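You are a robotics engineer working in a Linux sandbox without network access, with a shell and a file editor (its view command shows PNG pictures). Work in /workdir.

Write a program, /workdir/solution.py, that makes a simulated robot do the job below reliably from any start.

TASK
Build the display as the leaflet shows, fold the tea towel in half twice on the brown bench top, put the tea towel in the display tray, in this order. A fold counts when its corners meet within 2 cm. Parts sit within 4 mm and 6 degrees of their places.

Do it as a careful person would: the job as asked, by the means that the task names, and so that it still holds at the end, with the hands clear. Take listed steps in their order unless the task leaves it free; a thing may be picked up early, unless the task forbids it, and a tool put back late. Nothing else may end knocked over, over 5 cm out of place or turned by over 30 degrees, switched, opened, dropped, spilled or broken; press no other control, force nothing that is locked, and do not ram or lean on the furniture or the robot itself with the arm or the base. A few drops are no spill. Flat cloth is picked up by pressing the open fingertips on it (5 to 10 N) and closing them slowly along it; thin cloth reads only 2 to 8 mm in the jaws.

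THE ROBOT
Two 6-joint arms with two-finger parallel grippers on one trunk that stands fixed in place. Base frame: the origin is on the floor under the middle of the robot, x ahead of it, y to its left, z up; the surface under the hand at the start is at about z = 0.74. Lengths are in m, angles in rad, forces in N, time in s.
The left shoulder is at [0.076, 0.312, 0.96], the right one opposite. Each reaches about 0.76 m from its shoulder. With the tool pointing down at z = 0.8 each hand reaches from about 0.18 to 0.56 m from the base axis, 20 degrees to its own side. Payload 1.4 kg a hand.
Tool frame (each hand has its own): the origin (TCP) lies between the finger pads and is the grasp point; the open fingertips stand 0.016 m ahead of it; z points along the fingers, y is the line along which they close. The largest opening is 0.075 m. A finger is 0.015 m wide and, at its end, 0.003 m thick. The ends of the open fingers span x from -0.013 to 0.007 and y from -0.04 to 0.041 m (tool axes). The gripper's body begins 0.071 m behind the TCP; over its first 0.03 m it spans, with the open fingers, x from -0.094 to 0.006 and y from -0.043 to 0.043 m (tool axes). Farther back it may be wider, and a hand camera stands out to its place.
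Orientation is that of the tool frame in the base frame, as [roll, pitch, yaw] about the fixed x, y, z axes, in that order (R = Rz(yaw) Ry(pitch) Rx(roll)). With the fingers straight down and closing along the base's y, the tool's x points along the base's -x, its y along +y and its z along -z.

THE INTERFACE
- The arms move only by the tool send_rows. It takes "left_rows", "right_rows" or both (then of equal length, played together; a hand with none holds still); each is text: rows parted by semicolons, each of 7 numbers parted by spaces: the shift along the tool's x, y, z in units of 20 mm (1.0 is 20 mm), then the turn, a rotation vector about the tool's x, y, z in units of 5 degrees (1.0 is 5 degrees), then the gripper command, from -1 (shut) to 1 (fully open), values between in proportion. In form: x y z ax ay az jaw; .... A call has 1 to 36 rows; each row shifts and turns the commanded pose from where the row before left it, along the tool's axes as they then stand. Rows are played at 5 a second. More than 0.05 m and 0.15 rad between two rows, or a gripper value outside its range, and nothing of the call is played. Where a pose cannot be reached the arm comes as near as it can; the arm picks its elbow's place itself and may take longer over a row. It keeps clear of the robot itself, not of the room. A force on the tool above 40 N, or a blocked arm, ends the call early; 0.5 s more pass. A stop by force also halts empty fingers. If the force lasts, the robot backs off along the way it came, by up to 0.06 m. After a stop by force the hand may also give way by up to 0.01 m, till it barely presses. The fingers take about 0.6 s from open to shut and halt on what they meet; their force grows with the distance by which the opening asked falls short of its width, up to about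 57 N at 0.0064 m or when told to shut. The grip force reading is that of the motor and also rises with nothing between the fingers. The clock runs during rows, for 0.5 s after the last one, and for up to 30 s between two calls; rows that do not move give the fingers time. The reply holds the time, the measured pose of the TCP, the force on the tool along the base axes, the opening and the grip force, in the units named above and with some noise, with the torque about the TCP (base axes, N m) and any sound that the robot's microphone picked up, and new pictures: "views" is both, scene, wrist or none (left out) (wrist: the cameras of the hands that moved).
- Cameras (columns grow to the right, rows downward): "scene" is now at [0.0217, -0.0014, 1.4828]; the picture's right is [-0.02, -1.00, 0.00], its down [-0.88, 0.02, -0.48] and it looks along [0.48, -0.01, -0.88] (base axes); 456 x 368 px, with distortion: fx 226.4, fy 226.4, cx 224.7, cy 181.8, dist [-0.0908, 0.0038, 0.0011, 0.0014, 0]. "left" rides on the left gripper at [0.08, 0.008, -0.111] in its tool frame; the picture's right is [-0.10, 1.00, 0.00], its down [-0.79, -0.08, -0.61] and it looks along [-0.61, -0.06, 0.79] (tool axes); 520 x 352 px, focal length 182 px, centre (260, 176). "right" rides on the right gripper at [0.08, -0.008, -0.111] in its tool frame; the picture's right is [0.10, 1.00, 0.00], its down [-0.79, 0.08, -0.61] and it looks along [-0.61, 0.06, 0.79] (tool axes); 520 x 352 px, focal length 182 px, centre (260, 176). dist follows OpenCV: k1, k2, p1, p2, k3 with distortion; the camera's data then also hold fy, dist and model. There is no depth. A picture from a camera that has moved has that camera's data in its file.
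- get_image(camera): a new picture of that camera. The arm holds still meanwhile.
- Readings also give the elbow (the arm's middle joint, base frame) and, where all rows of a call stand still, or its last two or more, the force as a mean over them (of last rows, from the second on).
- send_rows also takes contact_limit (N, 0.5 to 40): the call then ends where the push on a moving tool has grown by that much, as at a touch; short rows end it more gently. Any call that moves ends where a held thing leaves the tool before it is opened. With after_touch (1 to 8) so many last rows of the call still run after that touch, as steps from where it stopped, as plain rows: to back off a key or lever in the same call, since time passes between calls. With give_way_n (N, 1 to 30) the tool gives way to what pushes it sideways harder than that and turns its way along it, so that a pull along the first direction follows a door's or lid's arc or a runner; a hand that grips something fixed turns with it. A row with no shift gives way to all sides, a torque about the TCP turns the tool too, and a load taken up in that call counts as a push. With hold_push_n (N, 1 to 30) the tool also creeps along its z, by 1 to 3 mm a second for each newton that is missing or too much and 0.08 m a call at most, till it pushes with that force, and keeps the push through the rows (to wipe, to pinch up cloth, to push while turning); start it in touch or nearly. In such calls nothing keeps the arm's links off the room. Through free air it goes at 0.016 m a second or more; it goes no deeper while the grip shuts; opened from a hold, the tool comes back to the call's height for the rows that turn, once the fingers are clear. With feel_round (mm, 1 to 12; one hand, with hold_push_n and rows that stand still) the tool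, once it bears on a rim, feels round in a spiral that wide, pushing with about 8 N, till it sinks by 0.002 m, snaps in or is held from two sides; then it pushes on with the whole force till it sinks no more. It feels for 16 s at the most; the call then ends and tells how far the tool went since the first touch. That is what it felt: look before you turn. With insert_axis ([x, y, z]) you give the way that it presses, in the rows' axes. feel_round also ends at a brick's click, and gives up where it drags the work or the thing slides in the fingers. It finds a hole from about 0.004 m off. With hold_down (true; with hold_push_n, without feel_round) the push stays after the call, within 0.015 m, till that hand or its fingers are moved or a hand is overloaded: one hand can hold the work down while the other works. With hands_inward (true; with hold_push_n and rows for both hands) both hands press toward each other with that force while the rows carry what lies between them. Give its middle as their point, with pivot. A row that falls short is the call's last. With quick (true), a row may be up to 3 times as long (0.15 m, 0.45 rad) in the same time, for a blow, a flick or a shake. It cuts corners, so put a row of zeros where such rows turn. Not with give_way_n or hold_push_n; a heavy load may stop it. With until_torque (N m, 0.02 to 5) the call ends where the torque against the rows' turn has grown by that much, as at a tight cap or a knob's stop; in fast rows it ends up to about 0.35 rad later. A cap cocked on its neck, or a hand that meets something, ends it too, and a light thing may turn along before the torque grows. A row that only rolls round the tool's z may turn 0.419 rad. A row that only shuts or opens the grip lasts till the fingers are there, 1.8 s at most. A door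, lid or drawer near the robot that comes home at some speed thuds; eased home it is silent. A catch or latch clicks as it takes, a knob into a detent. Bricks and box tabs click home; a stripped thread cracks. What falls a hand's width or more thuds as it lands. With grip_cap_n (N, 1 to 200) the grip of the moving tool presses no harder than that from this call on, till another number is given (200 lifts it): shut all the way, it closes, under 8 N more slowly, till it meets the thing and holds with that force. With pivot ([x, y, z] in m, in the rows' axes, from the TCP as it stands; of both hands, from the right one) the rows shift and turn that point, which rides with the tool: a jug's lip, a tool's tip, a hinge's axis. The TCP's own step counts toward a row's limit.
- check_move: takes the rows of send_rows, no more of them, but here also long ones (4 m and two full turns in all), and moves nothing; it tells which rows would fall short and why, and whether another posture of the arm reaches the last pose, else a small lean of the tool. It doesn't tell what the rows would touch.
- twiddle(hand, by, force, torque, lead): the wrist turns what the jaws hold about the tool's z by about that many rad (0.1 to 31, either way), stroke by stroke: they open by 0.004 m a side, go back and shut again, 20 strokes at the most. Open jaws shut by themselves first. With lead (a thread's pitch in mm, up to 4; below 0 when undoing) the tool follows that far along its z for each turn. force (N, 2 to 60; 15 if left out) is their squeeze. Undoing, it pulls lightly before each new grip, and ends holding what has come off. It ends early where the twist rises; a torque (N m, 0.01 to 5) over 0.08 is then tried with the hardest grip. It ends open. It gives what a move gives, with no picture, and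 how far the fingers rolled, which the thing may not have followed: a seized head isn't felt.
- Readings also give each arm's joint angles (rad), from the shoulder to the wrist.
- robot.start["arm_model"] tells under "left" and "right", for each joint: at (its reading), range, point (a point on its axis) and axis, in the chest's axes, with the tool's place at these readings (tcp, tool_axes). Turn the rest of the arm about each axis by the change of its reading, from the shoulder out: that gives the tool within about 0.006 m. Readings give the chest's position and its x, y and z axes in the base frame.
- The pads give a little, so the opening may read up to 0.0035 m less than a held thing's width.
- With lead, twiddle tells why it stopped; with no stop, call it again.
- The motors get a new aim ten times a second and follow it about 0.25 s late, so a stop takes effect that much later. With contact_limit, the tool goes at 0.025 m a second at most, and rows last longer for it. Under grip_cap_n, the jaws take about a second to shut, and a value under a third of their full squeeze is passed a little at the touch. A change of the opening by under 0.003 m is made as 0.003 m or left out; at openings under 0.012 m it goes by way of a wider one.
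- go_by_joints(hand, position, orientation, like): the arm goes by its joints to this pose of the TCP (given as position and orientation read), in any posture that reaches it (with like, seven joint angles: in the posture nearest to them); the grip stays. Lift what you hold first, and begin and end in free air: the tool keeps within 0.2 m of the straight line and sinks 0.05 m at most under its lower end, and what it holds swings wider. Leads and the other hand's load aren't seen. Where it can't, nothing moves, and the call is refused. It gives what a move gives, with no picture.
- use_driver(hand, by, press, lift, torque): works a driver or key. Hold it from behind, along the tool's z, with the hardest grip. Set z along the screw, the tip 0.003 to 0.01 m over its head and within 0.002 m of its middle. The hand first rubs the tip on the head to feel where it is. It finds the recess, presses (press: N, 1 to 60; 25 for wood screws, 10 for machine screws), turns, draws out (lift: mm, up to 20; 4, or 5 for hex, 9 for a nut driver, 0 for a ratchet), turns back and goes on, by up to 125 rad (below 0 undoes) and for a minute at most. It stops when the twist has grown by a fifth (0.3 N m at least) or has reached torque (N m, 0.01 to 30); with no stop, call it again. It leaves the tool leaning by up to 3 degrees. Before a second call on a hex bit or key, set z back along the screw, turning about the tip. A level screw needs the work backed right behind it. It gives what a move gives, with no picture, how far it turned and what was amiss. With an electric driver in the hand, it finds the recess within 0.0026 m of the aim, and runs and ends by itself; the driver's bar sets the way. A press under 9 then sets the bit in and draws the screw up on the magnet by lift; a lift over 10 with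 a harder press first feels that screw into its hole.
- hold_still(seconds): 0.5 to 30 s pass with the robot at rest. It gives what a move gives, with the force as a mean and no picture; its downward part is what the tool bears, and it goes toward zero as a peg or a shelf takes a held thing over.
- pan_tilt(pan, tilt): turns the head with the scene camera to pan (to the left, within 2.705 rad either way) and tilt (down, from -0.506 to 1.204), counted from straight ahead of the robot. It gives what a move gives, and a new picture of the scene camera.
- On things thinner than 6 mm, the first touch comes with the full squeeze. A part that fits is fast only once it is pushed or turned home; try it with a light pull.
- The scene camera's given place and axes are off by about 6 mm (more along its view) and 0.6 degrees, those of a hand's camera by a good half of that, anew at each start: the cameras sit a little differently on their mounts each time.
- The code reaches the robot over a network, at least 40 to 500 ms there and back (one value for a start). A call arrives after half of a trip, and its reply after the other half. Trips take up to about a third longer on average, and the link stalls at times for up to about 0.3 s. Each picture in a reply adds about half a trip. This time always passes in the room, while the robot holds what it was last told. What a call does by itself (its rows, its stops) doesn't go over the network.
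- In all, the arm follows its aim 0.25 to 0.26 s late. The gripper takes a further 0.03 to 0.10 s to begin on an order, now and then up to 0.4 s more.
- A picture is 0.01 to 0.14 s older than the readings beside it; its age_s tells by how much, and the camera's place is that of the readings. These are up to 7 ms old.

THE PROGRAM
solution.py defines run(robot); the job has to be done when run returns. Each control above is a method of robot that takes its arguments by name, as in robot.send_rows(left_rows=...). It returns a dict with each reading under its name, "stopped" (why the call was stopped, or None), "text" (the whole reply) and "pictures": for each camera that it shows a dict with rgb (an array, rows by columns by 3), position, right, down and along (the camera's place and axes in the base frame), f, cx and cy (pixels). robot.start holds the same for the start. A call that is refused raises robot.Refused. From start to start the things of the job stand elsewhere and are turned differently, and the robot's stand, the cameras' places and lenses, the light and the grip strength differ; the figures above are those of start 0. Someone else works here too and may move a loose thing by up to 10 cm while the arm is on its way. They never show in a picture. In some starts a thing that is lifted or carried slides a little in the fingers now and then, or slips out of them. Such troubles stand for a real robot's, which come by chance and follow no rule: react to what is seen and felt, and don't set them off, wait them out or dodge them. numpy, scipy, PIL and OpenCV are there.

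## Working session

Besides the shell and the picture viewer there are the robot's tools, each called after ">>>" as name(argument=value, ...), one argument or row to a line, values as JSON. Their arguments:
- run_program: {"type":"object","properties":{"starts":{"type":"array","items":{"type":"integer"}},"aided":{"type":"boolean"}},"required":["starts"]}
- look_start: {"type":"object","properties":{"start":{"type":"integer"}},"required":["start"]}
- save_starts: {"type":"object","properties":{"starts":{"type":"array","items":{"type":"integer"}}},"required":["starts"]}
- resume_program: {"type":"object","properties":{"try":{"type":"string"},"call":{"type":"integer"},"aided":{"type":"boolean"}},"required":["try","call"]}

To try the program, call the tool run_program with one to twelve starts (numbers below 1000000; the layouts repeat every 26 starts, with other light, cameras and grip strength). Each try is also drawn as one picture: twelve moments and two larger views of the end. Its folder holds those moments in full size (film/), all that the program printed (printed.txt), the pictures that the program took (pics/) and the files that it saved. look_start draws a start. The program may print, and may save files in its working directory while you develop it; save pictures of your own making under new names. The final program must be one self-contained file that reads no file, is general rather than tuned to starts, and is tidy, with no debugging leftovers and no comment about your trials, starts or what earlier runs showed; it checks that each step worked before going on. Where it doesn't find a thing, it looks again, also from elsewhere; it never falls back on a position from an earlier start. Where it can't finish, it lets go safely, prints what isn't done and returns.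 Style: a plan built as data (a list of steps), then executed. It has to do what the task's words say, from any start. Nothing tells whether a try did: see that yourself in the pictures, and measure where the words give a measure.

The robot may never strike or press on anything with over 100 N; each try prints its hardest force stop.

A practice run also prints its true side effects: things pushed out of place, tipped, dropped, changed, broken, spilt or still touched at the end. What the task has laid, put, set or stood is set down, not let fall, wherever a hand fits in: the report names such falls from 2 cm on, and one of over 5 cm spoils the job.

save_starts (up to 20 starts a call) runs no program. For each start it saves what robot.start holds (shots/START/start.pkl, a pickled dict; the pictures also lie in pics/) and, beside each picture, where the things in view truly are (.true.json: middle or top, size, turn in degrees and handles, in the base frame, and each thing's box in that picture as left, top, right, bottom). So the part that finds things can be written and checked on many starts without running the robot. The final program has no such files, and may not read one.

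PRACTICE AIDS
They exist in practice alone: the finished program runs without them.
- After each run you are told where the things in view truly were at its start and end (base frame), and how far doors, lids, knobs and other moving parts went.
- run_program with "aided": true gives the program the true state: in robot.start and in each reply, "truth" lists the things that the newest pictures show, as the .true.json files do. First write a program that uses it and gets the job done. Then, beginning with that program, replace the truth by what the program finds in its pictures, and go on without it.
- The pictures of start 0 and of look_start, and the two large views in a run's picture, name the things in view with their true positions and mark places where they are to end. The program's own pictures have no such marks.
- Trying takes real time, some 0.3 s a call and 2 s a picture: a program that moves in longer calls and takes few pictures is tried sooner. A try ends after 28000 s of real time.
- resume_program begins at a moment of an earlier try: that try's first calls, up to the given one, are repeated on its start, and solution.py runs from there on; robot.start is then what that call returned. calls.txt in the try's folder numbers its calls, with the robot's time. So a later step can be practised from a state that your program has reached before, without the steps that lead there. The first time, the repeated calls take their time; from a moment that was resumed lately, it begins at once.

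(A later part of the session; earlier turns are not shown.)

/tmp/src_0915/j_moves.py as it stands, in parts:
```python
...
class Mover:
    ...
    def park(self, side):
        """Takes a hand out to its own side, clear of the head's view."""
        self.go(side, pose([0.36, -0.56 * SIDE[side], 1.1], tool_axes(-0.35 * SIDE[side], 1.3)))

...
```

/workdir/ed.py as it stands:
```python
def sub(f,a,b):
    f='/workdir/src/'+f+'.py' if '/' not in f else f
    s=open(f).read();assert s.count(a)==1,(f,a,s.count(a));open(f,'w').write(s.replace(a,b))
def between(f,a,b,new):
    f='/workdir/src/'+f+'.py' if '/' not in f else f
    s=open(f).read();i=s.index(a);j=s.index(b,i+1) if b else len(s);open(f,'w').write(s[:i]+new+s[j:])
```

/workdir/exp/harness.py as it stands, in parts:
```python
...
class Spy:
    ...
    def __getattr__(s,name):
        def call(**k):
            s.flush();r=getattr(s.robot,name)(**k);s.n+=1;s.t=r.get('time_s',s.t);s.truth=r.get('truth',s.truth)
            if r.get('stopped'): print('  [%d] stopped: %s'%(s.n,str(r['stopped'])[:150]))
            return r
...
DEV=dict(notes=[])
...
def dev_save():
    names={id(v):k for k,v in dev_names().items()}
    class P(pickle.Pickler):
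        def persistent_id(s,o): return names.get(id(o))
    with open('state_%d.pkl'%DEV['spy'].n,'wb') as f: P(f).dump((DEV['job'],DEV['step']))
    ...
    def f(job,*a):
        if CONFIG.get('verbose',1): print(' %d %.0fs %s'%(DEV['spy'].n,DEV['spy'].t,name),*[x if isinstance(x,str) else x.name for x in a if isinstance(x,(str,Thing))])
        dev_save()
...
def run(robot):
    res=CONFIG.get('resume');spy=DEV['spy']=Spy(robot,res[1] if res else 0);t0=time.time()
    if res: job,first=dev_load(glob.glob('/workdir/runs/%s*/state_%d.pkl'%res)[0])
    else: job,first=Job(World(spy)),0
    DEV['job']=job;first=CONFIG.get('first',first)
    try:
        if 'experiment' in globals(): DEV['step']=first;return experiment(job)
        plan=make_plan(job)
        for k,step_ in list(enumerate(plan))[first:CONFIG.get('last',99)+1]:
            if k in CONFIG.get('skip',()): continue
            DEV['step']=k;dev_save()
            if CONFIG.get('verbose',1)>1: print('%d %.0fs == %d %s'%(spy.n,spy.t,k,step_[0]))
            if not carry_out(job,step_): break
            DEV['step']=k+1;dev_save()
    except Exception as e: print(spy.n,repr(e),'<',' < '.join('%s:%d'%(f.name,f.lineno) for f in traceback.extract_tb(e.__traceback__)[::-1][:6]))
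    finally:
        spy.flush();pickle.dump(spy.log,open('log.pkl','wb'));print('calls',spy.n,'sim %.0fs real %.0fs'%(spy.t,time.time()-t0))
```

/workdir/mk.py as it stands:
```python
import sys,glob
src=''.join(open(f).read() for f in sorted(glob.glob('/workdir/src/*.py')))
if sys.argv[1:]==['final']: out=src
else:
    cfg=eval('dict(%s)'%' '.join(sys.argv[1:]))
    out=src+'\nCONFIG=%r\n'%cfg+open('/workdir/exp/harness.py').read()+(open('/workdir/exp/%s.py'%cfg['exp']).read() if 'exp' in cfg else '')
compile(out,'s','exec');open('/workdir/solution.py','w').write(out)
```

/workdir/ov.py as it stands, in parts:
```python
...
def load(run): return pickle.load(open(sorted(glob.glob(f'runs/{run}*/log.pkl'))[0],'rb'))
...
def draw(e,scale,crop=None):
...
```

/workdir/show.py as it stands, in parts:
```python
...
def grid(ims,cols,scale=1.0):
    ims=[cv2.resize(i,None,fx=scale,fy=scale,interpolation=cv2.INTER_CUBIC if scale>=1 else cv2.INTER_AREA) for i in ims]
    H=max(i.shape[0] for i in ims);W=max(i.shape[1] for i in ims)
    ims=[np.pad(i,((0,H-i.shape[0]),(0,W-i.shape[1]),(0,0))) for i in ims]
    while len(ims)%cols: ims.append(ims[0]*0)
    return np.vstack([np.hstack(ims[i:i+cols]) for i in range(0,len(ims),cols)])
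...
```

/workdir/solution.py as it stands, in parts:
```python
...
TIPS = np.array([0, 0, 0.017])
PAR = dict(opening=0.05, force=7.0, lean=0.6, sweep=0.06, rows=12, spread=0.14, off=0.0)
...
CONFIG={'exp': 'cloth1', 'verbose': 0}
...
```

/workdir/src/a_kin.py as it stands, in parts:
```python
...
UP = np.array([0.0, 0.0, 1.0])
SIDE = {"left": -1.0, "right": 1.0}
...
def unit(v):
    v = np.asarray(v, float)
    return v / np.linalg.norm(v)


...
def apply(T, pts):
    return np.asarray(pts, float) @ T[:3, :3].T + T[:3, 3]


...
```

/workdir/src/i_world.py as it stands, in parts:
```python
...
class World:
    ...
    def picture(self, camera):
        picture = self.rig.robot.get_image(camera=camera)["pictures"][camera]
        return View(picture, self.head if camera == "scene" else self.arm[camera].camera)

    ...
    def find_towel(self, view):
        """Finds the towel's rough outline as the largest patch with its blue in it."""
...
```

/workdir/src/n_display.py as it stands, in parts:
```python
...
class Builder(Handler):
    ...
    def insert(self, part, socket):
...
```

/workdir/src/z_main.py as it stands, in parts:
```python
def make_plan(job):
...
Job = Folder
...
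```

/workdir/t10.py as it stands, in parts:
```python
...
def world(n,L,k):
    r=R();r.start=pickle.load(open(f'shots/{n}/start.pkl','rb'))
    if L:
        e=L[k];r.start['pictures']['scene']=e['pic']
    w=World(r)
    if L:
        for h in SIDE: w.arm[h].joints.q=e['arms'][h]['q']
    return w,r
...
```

```bash
cd /workdir && cat > exp/cloth1.py <<'EOF'
def towel_truth():
    t=[t for t in DEV['spy'].truth if t['name']=='tea towel']
    return (np.array(t[0]['own_corners']),t[0]) if t else (None,None)
def report(job,tag):
    for s in SIDE: job.park(s)
    v=job.world.picture('scene')
    if tag!='T': job.world.find_towel(v)
    C,t=towel_truth();o=job.world.towel
    d=lambda a,b:'(%d,%d)'%tuple((C[a]-C[b])[:2]*1000)
    worst=max(np.linalg.norm(C[a]-C[b]) for a,b in (((0,1),(3,2)) if tag in ('F1','R') else product(range(4),range(4))))
    print(' ',DEV['spy'].n,tag,'W%d'%(worst*1000),d(0,1),d(3,2),*([d(0,3),d(1,2)] if tag in('F2','T') else []),'top %d'%(t['top_z']*1000-740),(o.size*1000).round().astype(int))
def note(job,tag):
    if tag in ('shut',2): print('  ',*['%.1f'%(a.width*1000) for a in job.arm.values()],end='')
    if tag in ('shut',4,'turned'): job.world.picture('right')
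    if tag in (2,4,'turned'): job.world.picture('scene')
Job.note=note
def experiment(job):
    PAR.update(CONFIG.get('par',{}))
    plan=make_plan(job)
    for k,(name,f,*a) in enumerate(plan):
        if 4<=k<=9 or k<DEV['step']: continue
        DEV['step']=k;dev_save()
        for more in range(3):
            try: f(*a);break
            except Trouble as e:
                print(' ',k,e)
                if 'caught' not in str(e): return
        else: return
        tag={11:'F1',12:'R',13:'F2',15:'T'}.get(k)
        if tag: report(job,tag)
    dev_save()
EOF
python3 - <<'EOF'
import sys;sys.path.insert(0,'/workdir')
from ed import *
sub('/workdir/exp/harness.py',"if r.get('stopped'): print('  [%d] stopped: %s'%(s.n,str(r['stopped'])[:150]))","if r.get('stopped'): print(' [%d %s]'%(s.n,'left' if 'held' in str(r['stopped']) else str(r['stopped'])[:100]),end='')")
EOF
python3 mk.py "exp='cloth1',verbose=0,acts=''"
```

```text
(no output)
```

>>> run_program(
  starts=[0,3,5,7,14,20],
  aided=true,
)

```text
start 0: the program ran to its end; ended at 312 s after 143 calls; force stops 0; side effects: none; picture: runs/030_start0/film.png
truly, at the start (base frame, m): display tray middle [0.516, -0.34, 0.754], turned -53.0 degrees; sign post middle [0.56, 0.523, 0.799], turned 166.0 degrees; sign post middle [0.549, 0.48, 0.799], turned 166.0 degrees; dark green sign middle [0.363, 0.565, 0.765], turned 139.0 degrees; cream label block middle [0.317, 0.4, 0.763], turned -12.0 degrees; little woven hoop middle [0.534, 0.417, 0.788], turned -104.0 degrees; tea towel middle [0.445, 0.11, 0.741], its own corners [[0.279, -0.123, 0.741], [0.596, -0.127, 0.745], [0.604, 0.335, 0.741], [0.287, 0.338, 0.741]], 100% lying open; brown bench top top [0.63, 0.1, 0.74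], turned -90.0 degrees; display tray top [0.506, -0.348, 0.745], turned -53.0 degrees; post block middle [0.546, 0.465, 0.751], turned -104.0 degrees
truly, at the end (base frame, m): display tray middle [0.44, -0.381, 0.754], turned -87.0 degrees; sign post middle [0.56, 0.523, 0.799], turned 166.0 degrees; sign post middle [0.549, 0.48, 0.799], turned 166.0 degrees; dark green sign middle [0.363, 0.565, 0.765], turned 139.0 degrees; cream label block middle [0.317, 0.4, 0.763], turned -12.0 degrees; little woven hoop middle [0.534, 0.417, 0.788], turned -104.0 degrees; tea towel middle [0.419, 0.16, 0.749], its own corners [[0.512, 0.173, 0.741], [0.524, 0.11, 0.741], [0.508, 0.052, 0.741], [0.559, 0.199, 0.754]], 30% lying open; brown bench top top [0.63, 0.1, 0.74], turned -90.0 degrees; display tray top [0.428, -0.382, 0.745], turned -87.0 degrees; post block middle [0.546, 0.465, 0.751], turned -104.0 degrees
 [69 left] [70 left]   2.2 2.4   2.2 2.4  88 F1 W9 (-5,-5) (1,-6) top 20 [161 470]
  108 R W9 (-7,3) (-6,-1) top 20 [463 167]
 [123 left]   8.4 2.6   6.5 2.6  140 F2 W156 (-12,62) (51,147) (-47,-26) (16,58) top 45 [660  92]
  14 no way to set the tray beside the towel
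calls 143 sim 312s real 367s

start 3: the program ran to its end; ended at 154 s after 92 calls; force stops 1, the hardest at 55 N; side effects: none; picture: runs/030_start3/film.png
truly, at the start (base frame, m): display tray middle [0.502, -0.433, 0.754], turned 29.0 degrees; sign post middle [0.595, 0.437, 0.799], turned -177.0 degrees; sign post middle [0.598, 0.393, 0.799], turned -177.0 degrees; dark green sign middle [0.327, 0.401, 0.765], turned -114.0 degrees; cream label block middle [0.436, 0.314, 0.763], turned -56.0 degrees; little woven hoop middle [0.602, 0.328, 0.788], turned -87.0 degrees; tea towel middle [0.375, 0.009, 0.741], its own corners [[0.199, -0.216, 0.741], [0.515, -0.234, 0.745], [0.544, 0.226, 0.741], [0.227, 0.244, 0.741]], 100% lying open; brown bench top top [0.58, 0.0, 0.74], turned -90.0 degrees; display tray top [0.508, -0.443, 0.745], turned 29.0 degrees; post block middle [0.599, 0.378, 0.751], turned -87.0 degrees; display leaflet middle [0.688, 0.004, 0.873], turned -96.0 degrees
truly, at the end (base frame, m): display tray middle [0.368, -0.512, 0.754], turned -87.0 degrees; sign post middle [0.595, 0.437, 0.799], turned -177.0 degrees; sign post middle [0.598, 0.393, 0.799], turned -177.0 degrees; dark green sign middle [0.327, 0.401, 0.765], turned -114.0 degrees; cream label block middle [0.436, 0.314, 0.763], turned -56.0 degrees; little woven hoop middle [0.602, 0.328, 0.788], turned -87.0 degrees; tea towel middle [0.375, 0.009, 0.741], its own corners [[0.199, -0.216, 0.741], [0.515, -0.234, 0.745], [0.544, 0.226, 0.741], [0.227, 0.244, 0.741]], 100% lying open; brown bench top top [0.58, 0.0, 0.74], turned -90.0 degrees; display tray top [0.356, -0.512, 0.745], turned -87.0 degrees; post block middle [0.599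, 0.378, 0.751], turned -87.0 degrees; display leaflet middle [0.688, 0.004, 0.873], turned -96.0 degrees
 [69 stopped in row 3 (right hand): the force on the tool passed its limit at 55 N (the readings are from]  10 the tray does not get to its place
calls 92 sim 154s real 139s

start 5: the program ran to its end; ended at 324 s after 143 calls; force stops 0; side effects: none; picture: runs/030_start5/film.png
truly, at the start (base frame, m): display tray middle [0.487, -0.419, 0.754], turned 94.0 degrees; sign post middle [0.598, 0.338, 0.799], turned 147.0 degrees; sign post middle [0.574, 0.3, 0.799], turned 147.0 degrees; dark green sign middle [0.434, 0.357, 0.765], turned -108.0 degrees; cream label block middle [0.314, 0.221, 0.763], turned 167.0 degrees; little woven hoop middle [0.539, 0.246, 0.788], turned -123.0 degrees; tea towel middle [0.445, -0.04, 0.741], its own corners [[0.279, -0.273, 0.741], [0.596, -0.277, 0.745], [0.604, 0.185, 0.741], [0.287, 0.188, 0.741]], 100% lying open; brown bench top top [0.63, -0.05, 0.74], turned -90.0 degrees; display tray top [0.499, -0.418, 0.745], turned 94.0 degrees; post block middle [0.566, 0.287, 0.751], turned -123.0 degrees
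truly, at the end (base frame, m): display tray middle [0.443, -0.547, 0.754], turned -94.0 degrees; sign post middle [0.598, 0.338, 0.799], turned 147.0 degrees; sign post middle [0.574, 0.3, 0.799], turned 147.0 degrees; dark green sign middle [0.434, 0.357, 0.765], turned -108.0 degrees; cream label block middle [0.314, 0.221, 0.763], turned 167.0 degrees; little woven hoop middle [0.539, 0.246, 0.788], turned -123.0 degrees; tea towel middle [0.43, 0.099, 0.75], its own corners [[0.541, 0.117, 0.741], [0.534, 0.041, 0.741], [0.534, 0.007, 0.741], [0.566, 0.153, 0.744]], 31% lying open; brown bench top top [0.63, -0.05, 0.74], turned -90.0 degrees; display tray top [0.431, -0.546, 0.745], turned -94.0 degrees
 [74 left]   2.4 2.0   2.0 2.4  91 F1 W11 (-9,-5) (3,-8) top 20 [159 468]
  111 R W11 (-7,6) (-6,-4) top 20 [465 164]
   3.4 5.4   3.1 2.4  140 F2 W149 (7,76) (31,146) (-24,-35) (0,34) top 52 [252 218]
  14 no way to set the tray beside the towel
calls 143 sim 324s real 390s

start 7: the program ran to its end; ended at 319 s after 144 calls; force stops 0; side effects: none; picture: runs/030_start7/film.png
truly, at the start (base frame, m): display tray middle [0.54, -0.397, 0.754], turned 119.0 degrees; sign post middle [0.475, 0.465, 0.799], turned 168.0 degrees; sign post middle [0.466, 0.421, 0.799], turned 168.0 degrees; dark green sign middle [0.368, 0.418, 0.765], turned -106.0 degrees; cream label block middle [0.707, 0.38, 0.763], turned 108.0 degrees; little woven hoop middle [0.452, 0.357, 0.788], turned -102.0 degrees; tea towel middle [0.445, 0.06, 0.741], its own corners [[0.279, -0.173, 0.741], [0.596, -0.177, 0.745], [0.604, 0.285, 0.741], [0.287, 0.288, 0.741]], 100% lying open; brown bench top top [0.63, 0.05, 0.74], turned -90.0 degrees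; display tray top [0.55, -0.391, 0.745], turned 119.0 degrees; post block middle [0.463, 0.406, 0.751], turned -102.0 degrees
truly, at the end (base frame, m): display tray middle [0.429, -0.451, 0.754], turned -94.0 degrees; sign post middle [0.475, 0.465, 0.799], turned 168.0 degrees; sign post middle [0.466, 0.421, 0.799], turned 168.0 degrees; dark green sign middle [0.368, 0.418, 0.765], turned -106.0 degrees; cream label block middle [0.707, 0.38, 0.763], turned 108.0 degrees; little woven hoop middle [0.452, 0.357, 0.788], turned -102.0 degrees; tea towel middle [0.434, 0.159, 0.751], its own corners [[0.546, 0.164, 0.753], [0.52, 0.036, 0.741], [0.541, 0.076, 0.741], [0.52, 0.196, 0.741]], 38% lying open; brown bench top top [0.63, 0.05, 0.74], turned -90.0 degrees; display tray top [0.417, -0.451, 0.745], turned -94.0 degrees; post block middle [0.463, 0.406, 0.751], turned -102.0 degrees
   2.9 2.9   2.9 2.9  87 F1 W57 (-47,-32) (32,-27) top 19 [171 480]
  107 R W55 (-44,33) (-15,-38) top 18 [481 170]
 [122 left] [124 left]   6.2 2.6   2.1 2.3  141 F2 W160 (26,128) (-21,120) (26,-32) (-21,-40) top 40 [237 280]
  14 no way to set the tray beside the towel
calls 144 sim 319s real 368s

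start 14: the program ran to its end; ended at 72 s after 30 calls; force stops 0; side effects: none; picture: runs/030_start14/film.png
truly, at the start (base frame, m): display tray middle [0.549, -0.425, 0.754], turned 86.0 degrees; sign post middle [0.517, 0.368, 0.799], turned 180.0 degrees; sign post middle [0.517, 0.323, 0.799], turned 180.0 degrees; dark green sign middle [0.338, 0.4, 0.765], turned 83.0 degrees; cream label block middle [0.651, 0.366, 0.763], turned -142.0 degrees; little woven hoop middle [0.517, 0.258, 0.788], turned -90.0 degrees; tea towel middle [0.445, -0.04, 0.741], its own corners [[0.279, -0.273, 0.741], [0.596, -0.277, 0.745], [0.604, 0.185, 0.741], [0.287, 0.188, 0.741]], 100% lying open; brown bench top top [0.63, -0.05, 0.74], turned -90.0 degrees; display tray top [0.561, -0.426, 0.745], turned 86.0 degrees; post block middle [0.517, 0.308, 0.751], turned -90.0 degrees
truly, at the end (base frame, m): display tray middle [0.541, -0.491, 0.754], turned 90.0 degrees; sign post middle [0.517, 0.368, 0.799], turned 180.0 degrees; sign post middle [0.517, 0.323, 0.799], turned 180.0 degrees; dark green sign middle [0.338, 0.4, 0.765], turned 83.0 degrees; cream label block middle [0.651, 0.366, 0.763], turned -142.0 degrees; little woven hoop middle [0.517, 0.258, 0.788], turned -90.0 degrees; tea towel middle [0.445, -0.04, 0.741], its own corners [[0.279, -0.273, 0.741], [0.596, -0.277, 0.745], [0.604, 0.185, 0.741], [0.287, 0.188, 0.741]], 100% lying open; brown bench top top [0.63, -0.05, 0.74], turned -90.0 degrees; display tray top [0.553, -0.491, 0.745], turned 90.0 degrees; post block middle [0.517, 0.308, 0.751], turned -90.0 degrees
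  10 the right arm cannot reach [ 0.468 -0.602  0.809]
calls 30 sim 71s real 71s

start 20: the program ran to its end; ended at 284 s after 120 calls; force stops 0; side effects: none; picture: runs/030_start20/film.png
truly, at the start (base frame, m): display tray middle [0.493, -0.347, 0.754], turned -9.0 degrees; sign post middle [0.448, 0.517, 0.799], turned -149.0 degrees; sign post middle [0.472, 0.479, 0.799], turned -149.0 degrees; dark green sign middle [0.431, 0.616, 0.765], turned 8.0 degrees; cream label block middle [0.296, 0.44, 0.763], turned -83.0 degrees; little woven hoop middle [0.506, 0.423, 0.788], turned -59.0 degrees; tea towel middle [0.464, 0.094, 0.741], its own corners [[0.298, -0.139, 0.741], [0.615, -0.143, 0.745], [0.623, 0.319, 0.741], [0.306, 0.322, 0.741]], 100% lying open; brown bench top top [0.63, 0.1, 0.74], turned -90.0 degrees; display tray top [0.491, -0.359, 0.745], turned -9.0 degrees; post block middle [0.48, 0.466, 0.751], turned -59.0 degrees
truly, at the end (base frame, m): display tray middle [0.462, -0.389, 0.754], turned -86.0 degrees; sign post middle [0.448, 0.517, 0.799], turned -149.0 degrees; sign post middle [0.472, 0.479, 0.799], turned -149.0 degrees; dark green sign middle [0.431, 0.616, 0.765], turned 8.0 degrees; cream label block middle [0.296, 0.44, 0.763], turned -83.0 degrees; little woven hoop middle [0.506, 0.423, 0.788], turned -59.0 degrees; tea towel middle [0.46, 0.168, 0.753], its own corners [[0.489, 0.129, 0.741], [0.545, 0.087, 0.741], [0.538, 0.069, 0.743], [0.55, 0.179, 0.741]], 30% lying open; brown bench top top [0.63, 0.1, 0.74], turned -90.0 degrees; display tray top [0.45, -0.39, 0.745], turned -86.0 degrees; post block middle [0.48, 0.466, 0.751], turned -59.0 degrees
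   2.4 3.5   2.4 2.4  69 F1 W9 (-5,-5) (3,-7) top 21 [160 469]
  87 R W23 (10,3) (-6,-3) top 21 [463 163]
   2.6 2.7   2.3 2.6  117 F2 W110 (-56,42) (12,109) (-61,-49) (7,17) top 38 [660  84]
  14 no way to set the tray beside the towel
calls 120 sim 284s real 344s
```

```bash
cd /workdir && python3 ov.py 030_start0 | tail -22; RAW=1 python3 ov.py 030_start0 4 0.85 60-143
```

```text
61 l 
62 r 
72 r 
76 s 
79 r 
80 s 
88 s 
91 s 
95 l 
96 r 
103 r 
104 s 
108 s 
111 s 
115 l 
116 r 
126 r 
130 s 
133 r 
134 s 
140 s 
143 s 
```

View /workdir/v/a.png

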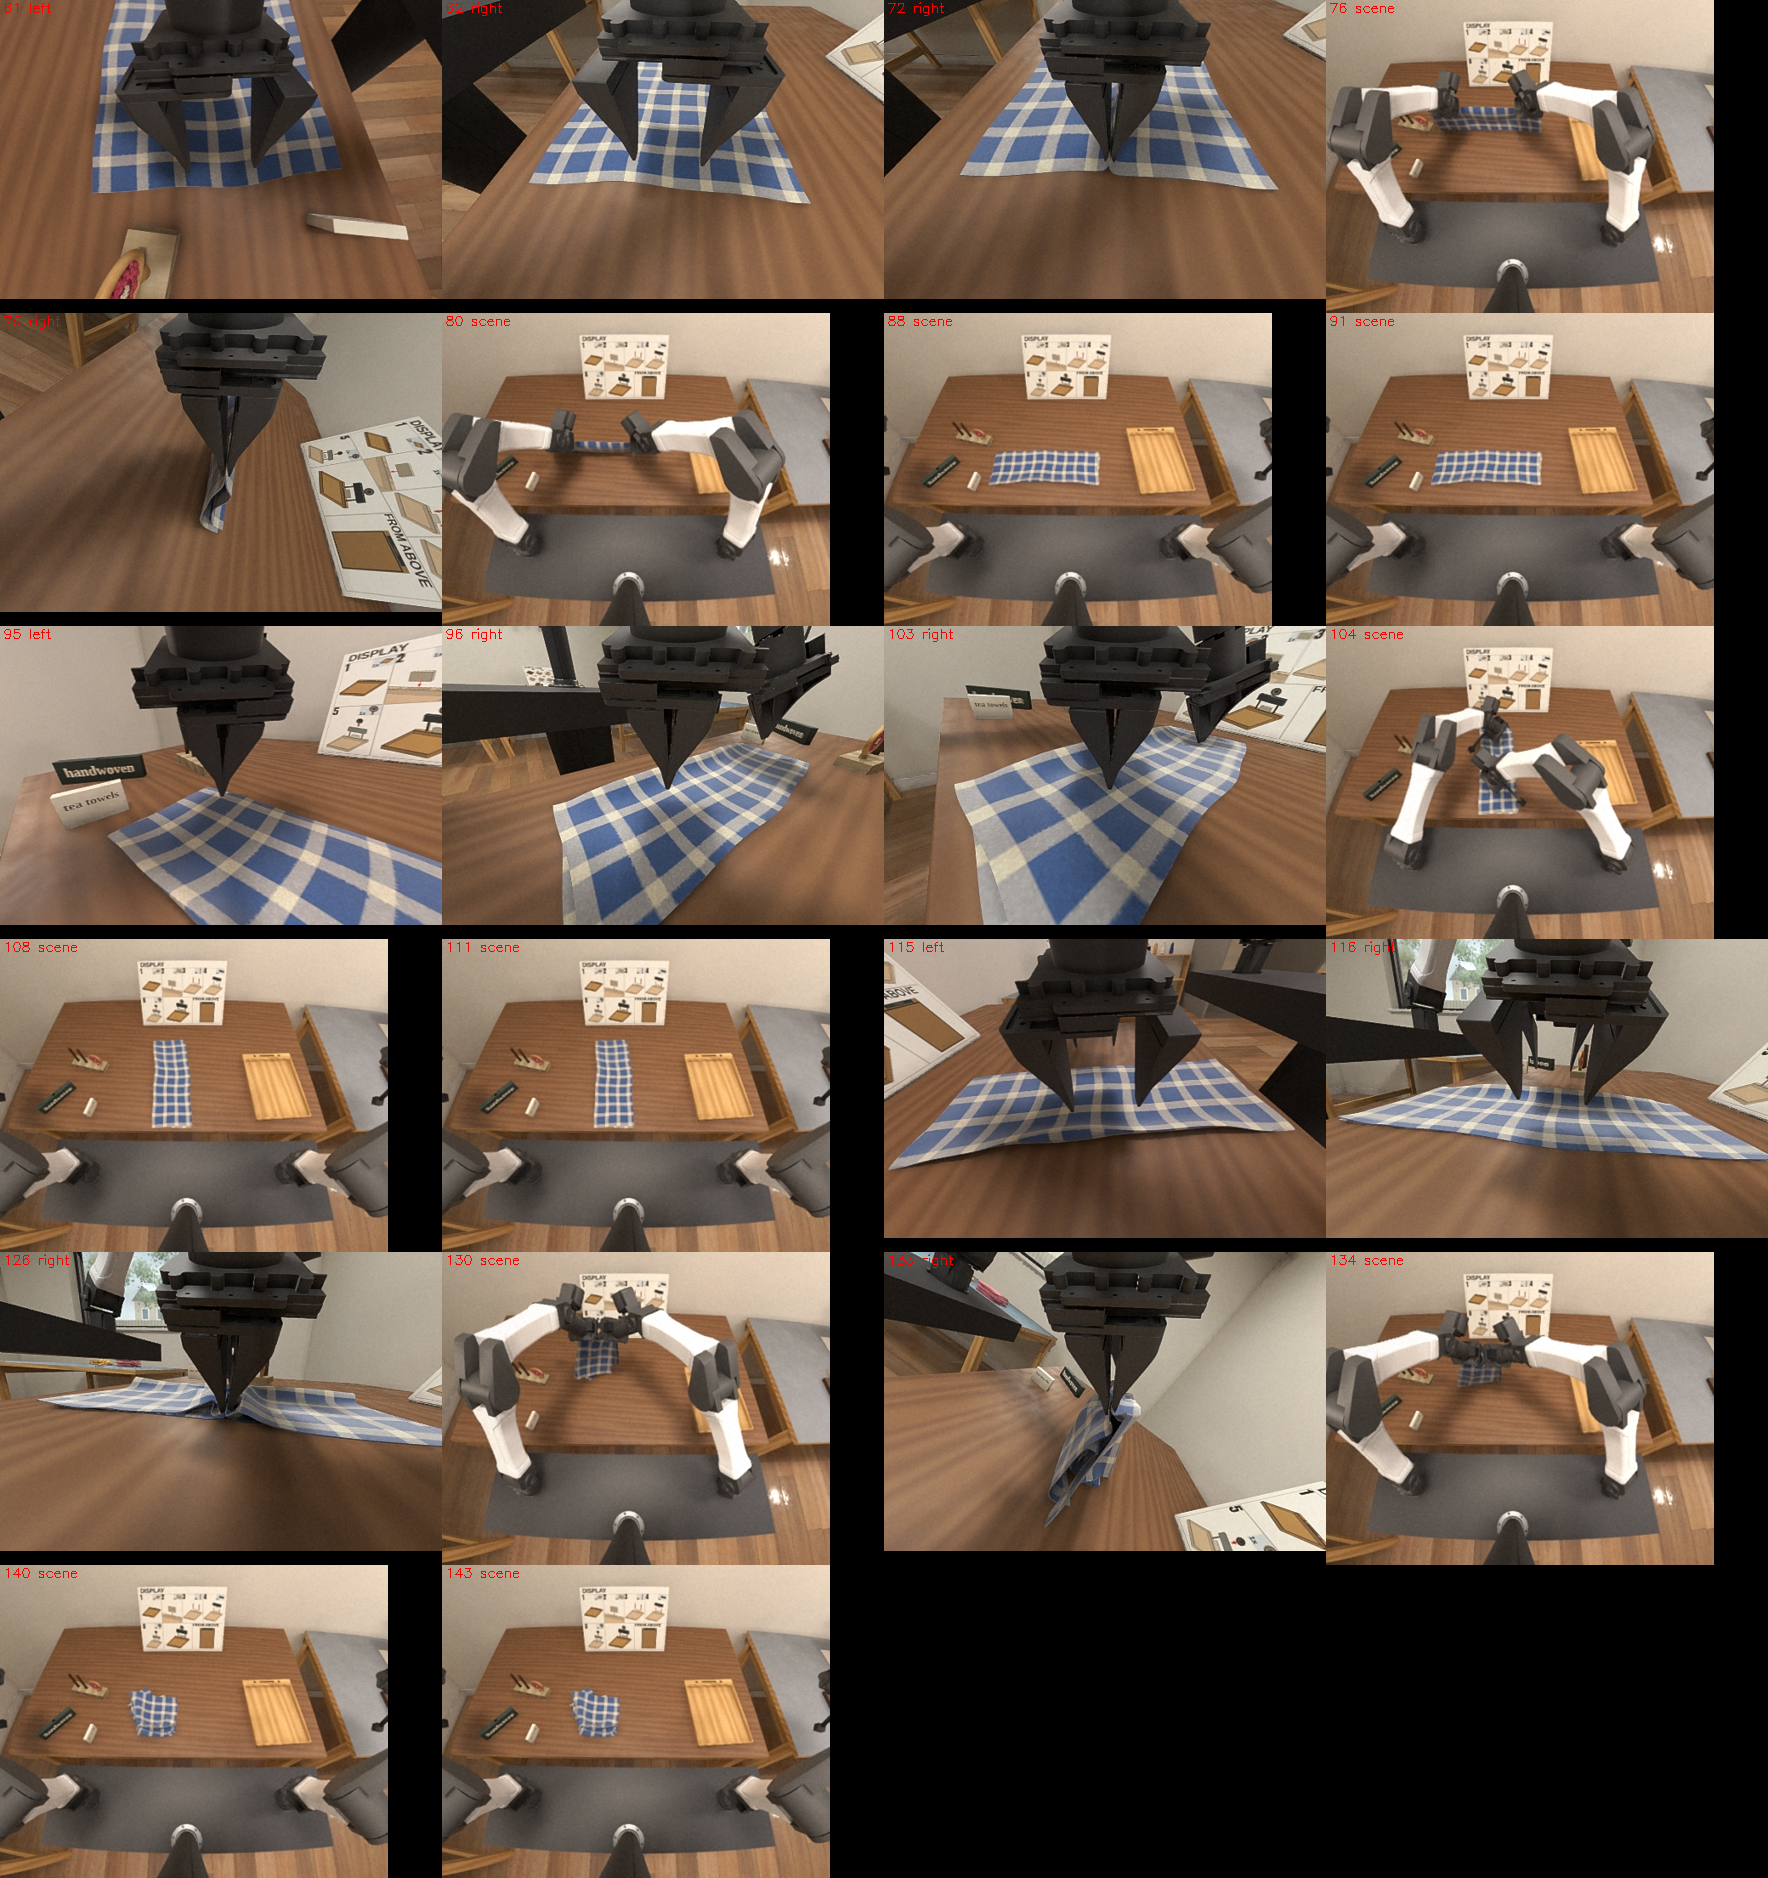

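```bash
cd /workdir && cat > t37.py <<'EOF'
from ov import *
os.environ['RAW']='1'
ims=[]
for r in ('030_start0','030_start5','030_start7','030_start20'):
    L=load(r);rs=[e for e in L if e['cam']=='right'][-2:];sc=[e for e in L if e['cam']=='scene'][-4]
    ims+=[draw(rs[0],2.5,(170,120,370,260)),draw(rs[1],1.6,(110,110,420,330)),draw(sc,3,(130,60,296,177))]
    for h,(T,w) in rs[0]['tools'].items(): print(r,h,apply(T,TIPS),T[:3,2],w)
cv2.imwrite('v/a.png',grid(ims,3,1))
EOF
python3 t37.py
```

```text
030_start0 left [0.473 0.134 0.743] [ 0.034 -0.208 -0.978] 0.0084
030_start0 right [0.474 0.027 0.75 ] [-0.084  0.639 -0.764] 0.0026
030_start5 left [0.468 0.04  0.744] [ 0.034 -0.526 -0.85 ] 0.0034
030_start5 right [ 0.476 -0.071  0.744] [-0.058  0.52  -0.852] 0.0054
030_start7 left [0.397 0.064 0.739] [ 0.034 -0.189 -0.981] 0.0062
030_start7 right [ 0.432 -0.05   0.745] [-0.162  0.608 -0.777] 0.0026
030_start20 left [0.41  0.056 0.744] [ 0.042 -0.4   -0.915] 0.0026
030_start20 right [ 0.445 -0.044  0.747] [-0.099  0.623 -0.776] 0.0027
```

View /workdir/v/a.png

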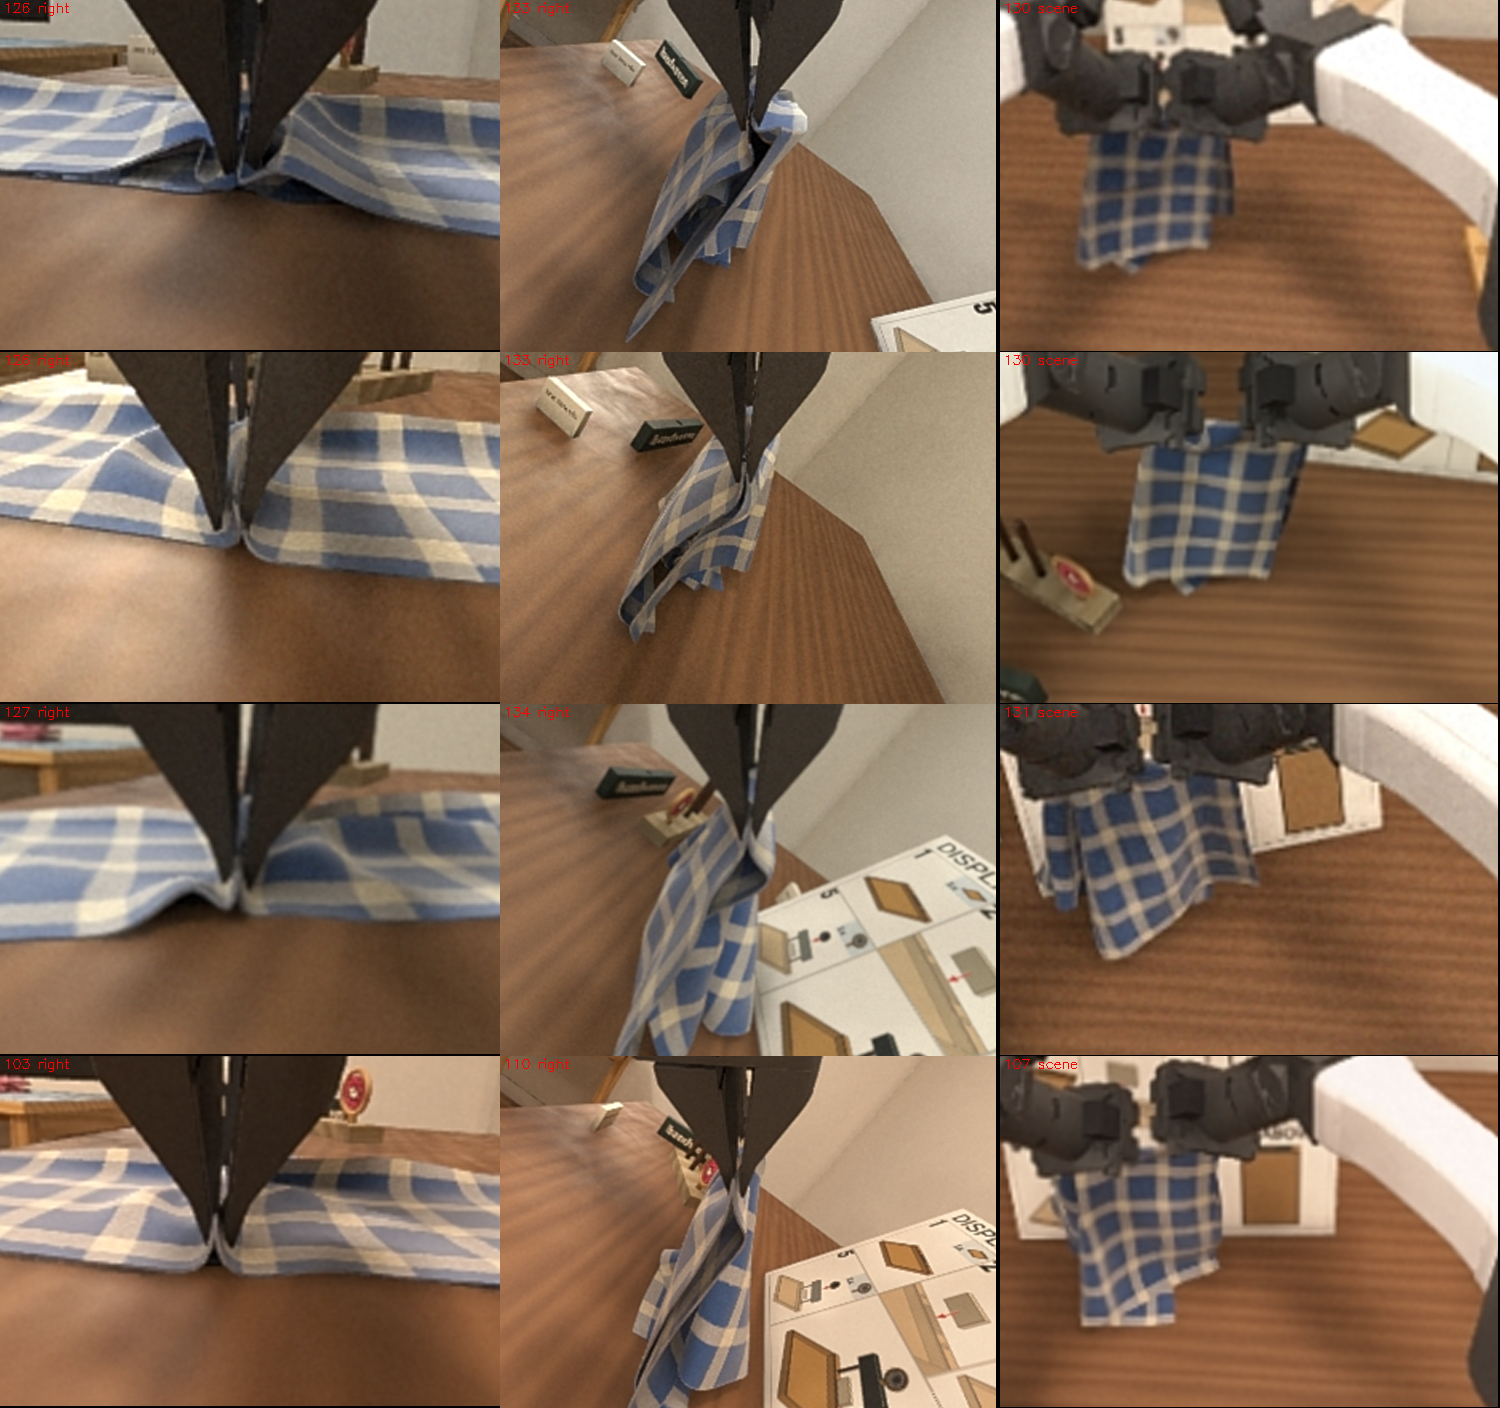

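```bash
cd /workdir && for r in 13 29 39 55 65 91 3; do echo "== $r"; cat runs/029_start$r/printed.txt | cut -c1-260; done; python3 ov.py 029_start39 | tail -22 | tr '\n' ' '
```

```text
== 13
{'opening': 0.05, 'force': 7}
    57 shut l 2.6 z-0.5 r 2.2 z-0.2    61 2 l 2.2 z163.2 r 2.2 z160.2  73 F1 0-1 (0,47) 3-2 (36,-62) top 33 size [166 433]
    86 shut r 4.4 z2.6    90 2 r 2.6 z204.3  102 F2 0-1 (-15,-34) 3-2 (39,38) 0-3 (-16,-119) 1-2 (38,-46) top 55 size [203 239]
    116 shut r 0.0 z-0.1  the fingers have not caught the towel
    132 shut r 0.0 z-0.1  the fingers have not caught the towel
    147 shut r 4.1 z1.1    151 2 r 3.7 z213.7161 Trouble('the towel is not to be seen') < view_towel:1894 < report:2132 < experiment:2155 < run:2117
calls 161 sim 333s real 358s
== 29
{'opening': 0.07, 'force': 7}
    54 shut l 4.9 z0.6 r 6.6 z3.0    58 2 l 2.1 z149.7 r 2.1 z139.9  70 F1 0-1 (-50,-30) 3-2 (7,33) top 37 size [160 454]
    82 shut r 6.3 z2.0    86 2 r 2.8 z205.5  98 F2 0-1 (49,24) 3-2 (-53,34) 0-3 (-20,-4) 1-2 (-124,5) top 43 size [186 248]
    110 shut r 5.9 z5.5    114 2 r 4.9 z198.9124 Trouble('the towel is not to be seen') < view_towel:1894 < report:2132 < experiment:2155 < run:2117
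calls 124 sim 278s real 331s
== 39
{'opening': 0.07, 'force': 7}
  [54] stopped: stopped in row 9 (right hand): the held thing left the tool; the commanded pose is now the measured one
    54 shut l 17.8 z8.2 r 16.3 z0.9    58 2 l 2.2 z152.2 r 1.9 z139.2  72 F1 0-1 (-23,-27) 3-2 (-34,-23) top 29 size [159 470]
  [85] stopped: stopped in row 9 (right hand): the held thing left the tool; the commanded pose is now the measured one
    85 shut r 16.6 z4.0    89 2 r 3.4 z219.8  102 F2 0-1 (-33,41) 3-2 (12,0) 0-3 (-29,-60) 1-2 (16,-100) top 44 size [157 247]
    116 shut r 6.6 z3.8    120 2 r 3.5 z195.8130 Trouble('the towel is not to be seen') < view_towel:1894 < report:2132 < experiment:2155 < run:2117
calls 130 sim 270s real 357s
== 55
{'opening': 0.035, 'force': 7}
  [55] stopped: stopped in row 10 (left hand): the held thing left the tool; the commanded pose is now the measured one
    55 shut l 4.7 z9.7 r 8.0 z2.9    59 2 l 0.0 z166.6 r 1.6 z155.3  73 F1 0-1 (0,-25) 3-2 (-257,-115) top 59 size [248 347]
    86 shut r 1.6 z1.9    90 2 r 1.6 z173.5  102 F2 0-1 (-20,-13) 3-2 (-88,66) 0-3 (29,-181) 1-2 (-38,-101) top 63 size [208 181]
    115 shut r 1.8 z4.1    119 2 r 1.8 z171.3129 Trouble('the towel is not to be seen') < view_towel:1894 < report:2132 < experiment:2155 < run:2117
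calls 129 sim 273s real 320s
== 65
{'opening': 0.035, 'force': 7}
    56 shut l 1.5 z-0.0 r 0.0 z1.2  the fingers have not caught the towel
  [74] stopped: stopped in row 3 (left hand): the held thing left the tool; the commanded pose is now the measured one
    74 shut l 25.5 z0.3 r 26.0 z1.1    78 2 l 2.0 z161.8 r 2.0 z155.5  92 F1 0-1 (-14,-4) 3-2 (35,-62) top 37 size [155 431]
    105 shut r 7.7 z3.4    109 2 r 7.5 z213.3  121 F2 0-1 (-30,-38) 3-2 (22,37) 0-3 (-6,-99) 1-2 (46,-24) top 47 size [157 272]
    134 shut r 2.0 z2.9    138 2 r 1.8 z264.4148 Trouble('the towel is not to be seen') < view_towel:1894 < report:2132 < experiment:2155 < run:2117
calls 148 sim 331s real 342s
== 91
{'opening': 0.05, 'force': 10}
  [57] stopped: stopped in row 4 (left hand): the held thing left the tool; the commanded pose is now the measured one
    57 shut l 31.5 z1.4 r 32.0 z1.0    61 2 l 2.0 z160.6 r 1.9 z157.3  75 F1 0-1 (-19,-30) 3-2 (49,-53) top 32 size [166 453]
  [85] stopped: stopped in row 6 (right hand): the held thing left the tool; the commanded pose is now the measured one
    85 shut r 23.6 z4.1    89 2 r 2.7 z216.6  102 F2 0-1 (-21,50) 3-2 (27,-17) 0-3 (4,4) 1-2 (52,-63) top 45 size [171 247]
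  [116] stopped: stopped in row 6 (right hand): the held thing left the tool; the commanded pose is now the measured one
    116 shut r 23.2 z2.3    120 2 r 2.9 z220.2131 Trouble('the towel is not to be seen') < view_towel:1894 < report:2132 < experiment:2155 < run:2117
calls 131 sim 246s real 284s
== 3
{'opening': 0.05, 'force': 7}
  [54] stopped: stopped in row 6 (right hand): the held thing left the tool; the commanded pose is now the measured one
    54 shut l 26.2 z1.9 r 24.0 z4.5    58 2 l 1.9 z158.3 r 0.0 z133.3  72 F1 0-1 (-275,122) 3-2 (75,-68) top 48 size [281 375]
    85 shut r 2.4 z3.2    89 2 r 2.4 z180.9  101 F2 0-1 (-196,34) 3-2 (28,-62) 0-3 (-101,-28) 1-2 (123,-126) top 39 size [223 234]
    114 shut r 1.9 z1.8    118 2 r 1.9 z211.8128 Trouble('the towel is not to be seen') < view_towel:1894 < report:2132 < experiment:2155 < run:2117
calls 128 sim 256s real 331s
64 r  67 r  72 s  75 s  78 r  84 r  86 r  90 r  91 s  93 s  95 r  98 r  102 s  105 s  106 s tray True q0.70 s1.55 n304|q0.70 s1.55 n304 u1 [4 0 0] yaw -0 tilt 0/0 109 r  115 r  117 r  121 r  122 s  124 s  130 s  
```

```bash
cd /workdir && cat > t37.py <<'EOF'
from ov import *
os.environ['RAW']='1'
ims=[]
for r,a in (('029_start13',86),('029_start29',82),('029_start39',85),('029_start65',105),('029_start91',85)):
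    L=[e for e in load(r) if e['n']>a];rs=[e for e in L if e['cam']=='right'][:2];sc=[e for e in L if e['cam']=='scene'][0]
    ims+=[draw(rs[0],2,(170,120,370,260)),draw(rs[1],1.3,(110,110,420,330)),draw(sc,2.4,(150,60,316,177))]
cv2.imwrite('v/a.png',grid(ims,3,1))
EOF
python3 t37.py
```

```text
(no output)
```

View /workdir/v/a.png

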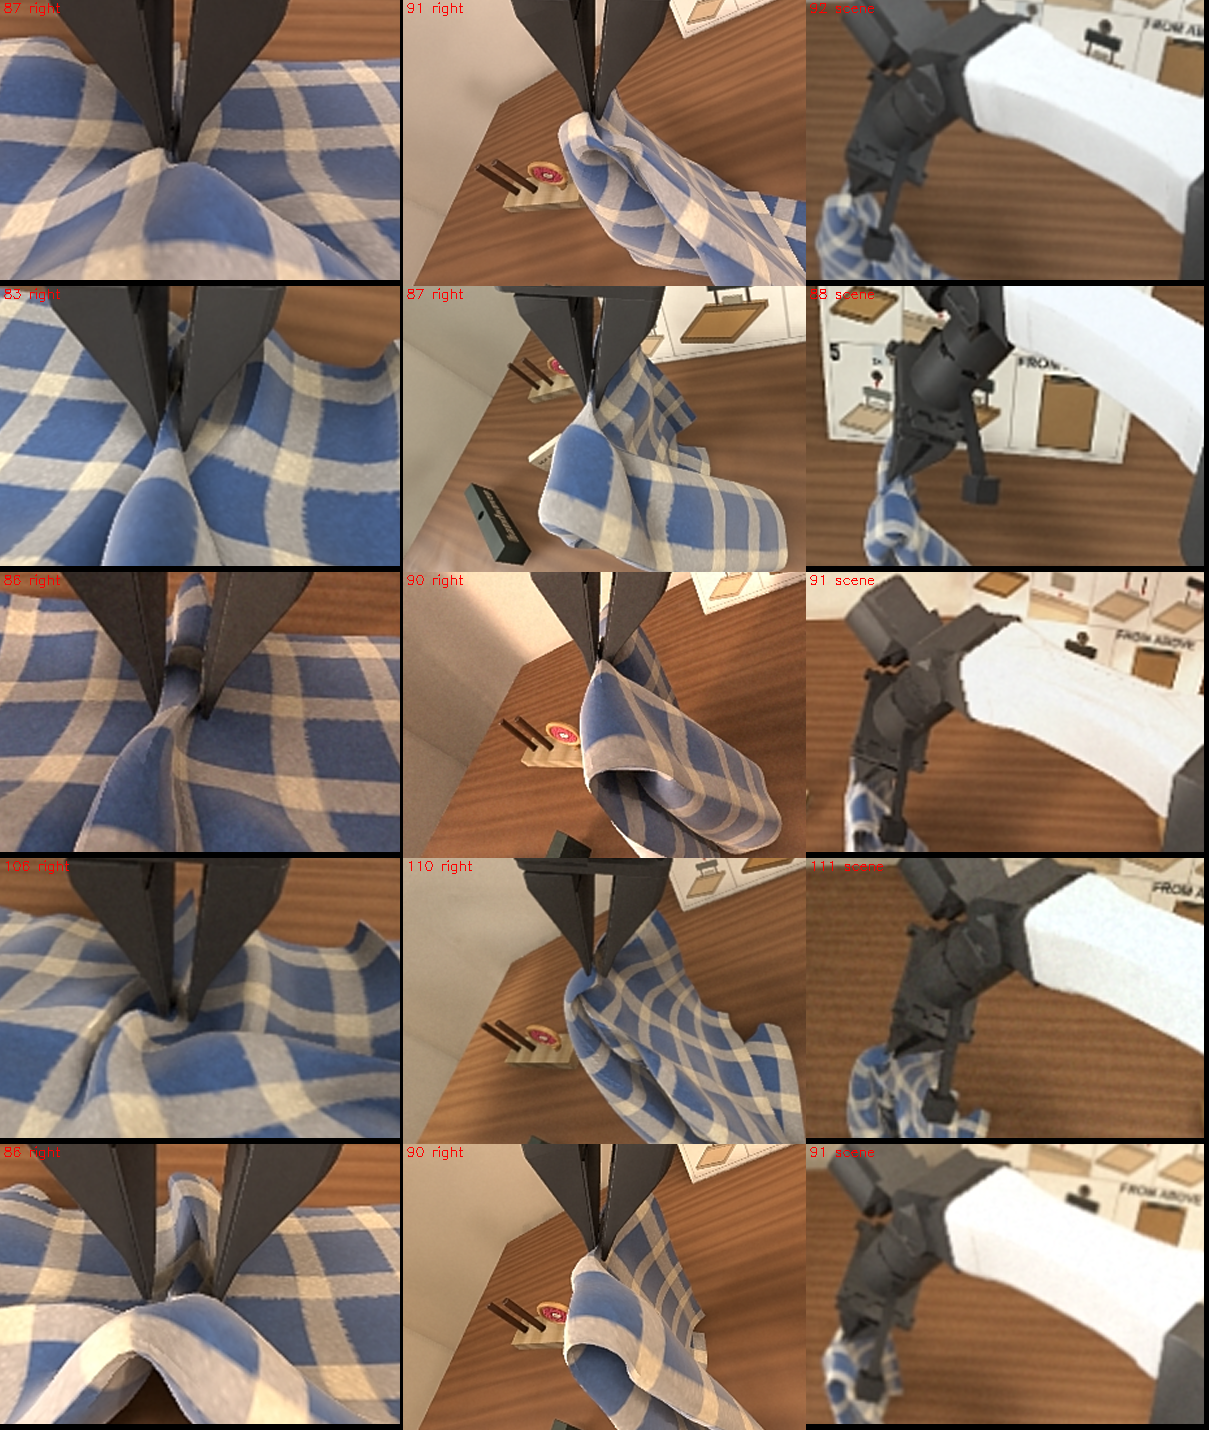

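```bash
cd /workdir && cat > t37.py <<'EOF'
from ov import *
for r in ('030_start0','030_start5','030_start7','030_start20'):
    L=load(r);rs=[e for e in L if e['cam']=='right'][-3:-1]
    for e in rs:
        C=e['towel'];t=[t for t in e['truth'] if t['name']=='tea towel'][0]
        c=C.mean(0);u=unit(C[2]-C[0]);v=unit(C[1]-C[0])
        if np.linalg.norm(C[2]-C[0])>np.linalg.norm(C[1]-C[0]): u,v=v,u
        print(r,e['n'],'w %.0f'%(1000*np.ptp(C@u)),[(h,(np.array([u,v,UP])@(apply(T,TIPS)-c)*1000).round()) for h,(T,w) in e['tools'].items()],'corners',((np.array(t['own_corners'])-c)@u*1000).round())
EOF
python3 t37.py; sed -n 112,130p runs/030_start0/calls.txt | cut -c1-150
```

```text
030_start0 116 w 155 [('left', array([55.,  6., 55.])), ('right', array([-79.,   4.,  53.]))] corners [-78. -82. -91. -93.]
030_start0 126 w 155 [('left', array([45.,  8.,  3.])), ('right', array([-62.,  -3.,  10.]))] corners [-57. -80. -98. -73.]
030_start5 119 w 152 [('left', array([58.,  6., 54.])), ('right', array([-61.,   3.,  58.]))] corners [-51. -59. -80. -84.]
030_start5 126 w 152 [('left', array([49.,  1.,  4.])), ('right', array([-62.,  -1.,   4.]))] corners [-39. -50. -82. -77.]
030_start7 115 w 189 [('left', array([ 49., -16.,  56.])), ('right', array([-82.,   3.,  54.]))] corners [-102. -144.  -25.  -59.]
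030_start7 127 w 189 [('left', array([ 52., -17.,  -1.])), ('right', array([-67.,  -8.,   5.]))] corners [ -94. -141.  -44.  -51.]
030_start20 95 w 160 [('left', array([ 53., -17.,  55.])), ('right', array([-72., -17.,  52.]))] corners [-76. -77. -81. -83.]
030_start20 103 w 160 [('left', array([ 42., -20.,   4.])), ('right', array([-62.,  -1.,   7.]))] corners [-70. -77. -65. -64.]
112 237.2 s send_rows
113 242.7 s send_rows
114 249.1 s send_rows
115 249.3 s get_image
116 249.5 s get_image
117 251.5 s send_rows
118 252.5 s send_rows
119 253.6 s send_rows
120 254.6 s send_rows
121 255.8 s send_rows
122 257.3 s send_rows
123 259.7 s send_rows
124 261.1 s send_rows
125 264.6 s send_rows
126 264.7 s get_image
127 266.6 s send_rows
128 270.5 s send_rows
129 272.8 s send_rows
130 272.9 s get_image
```

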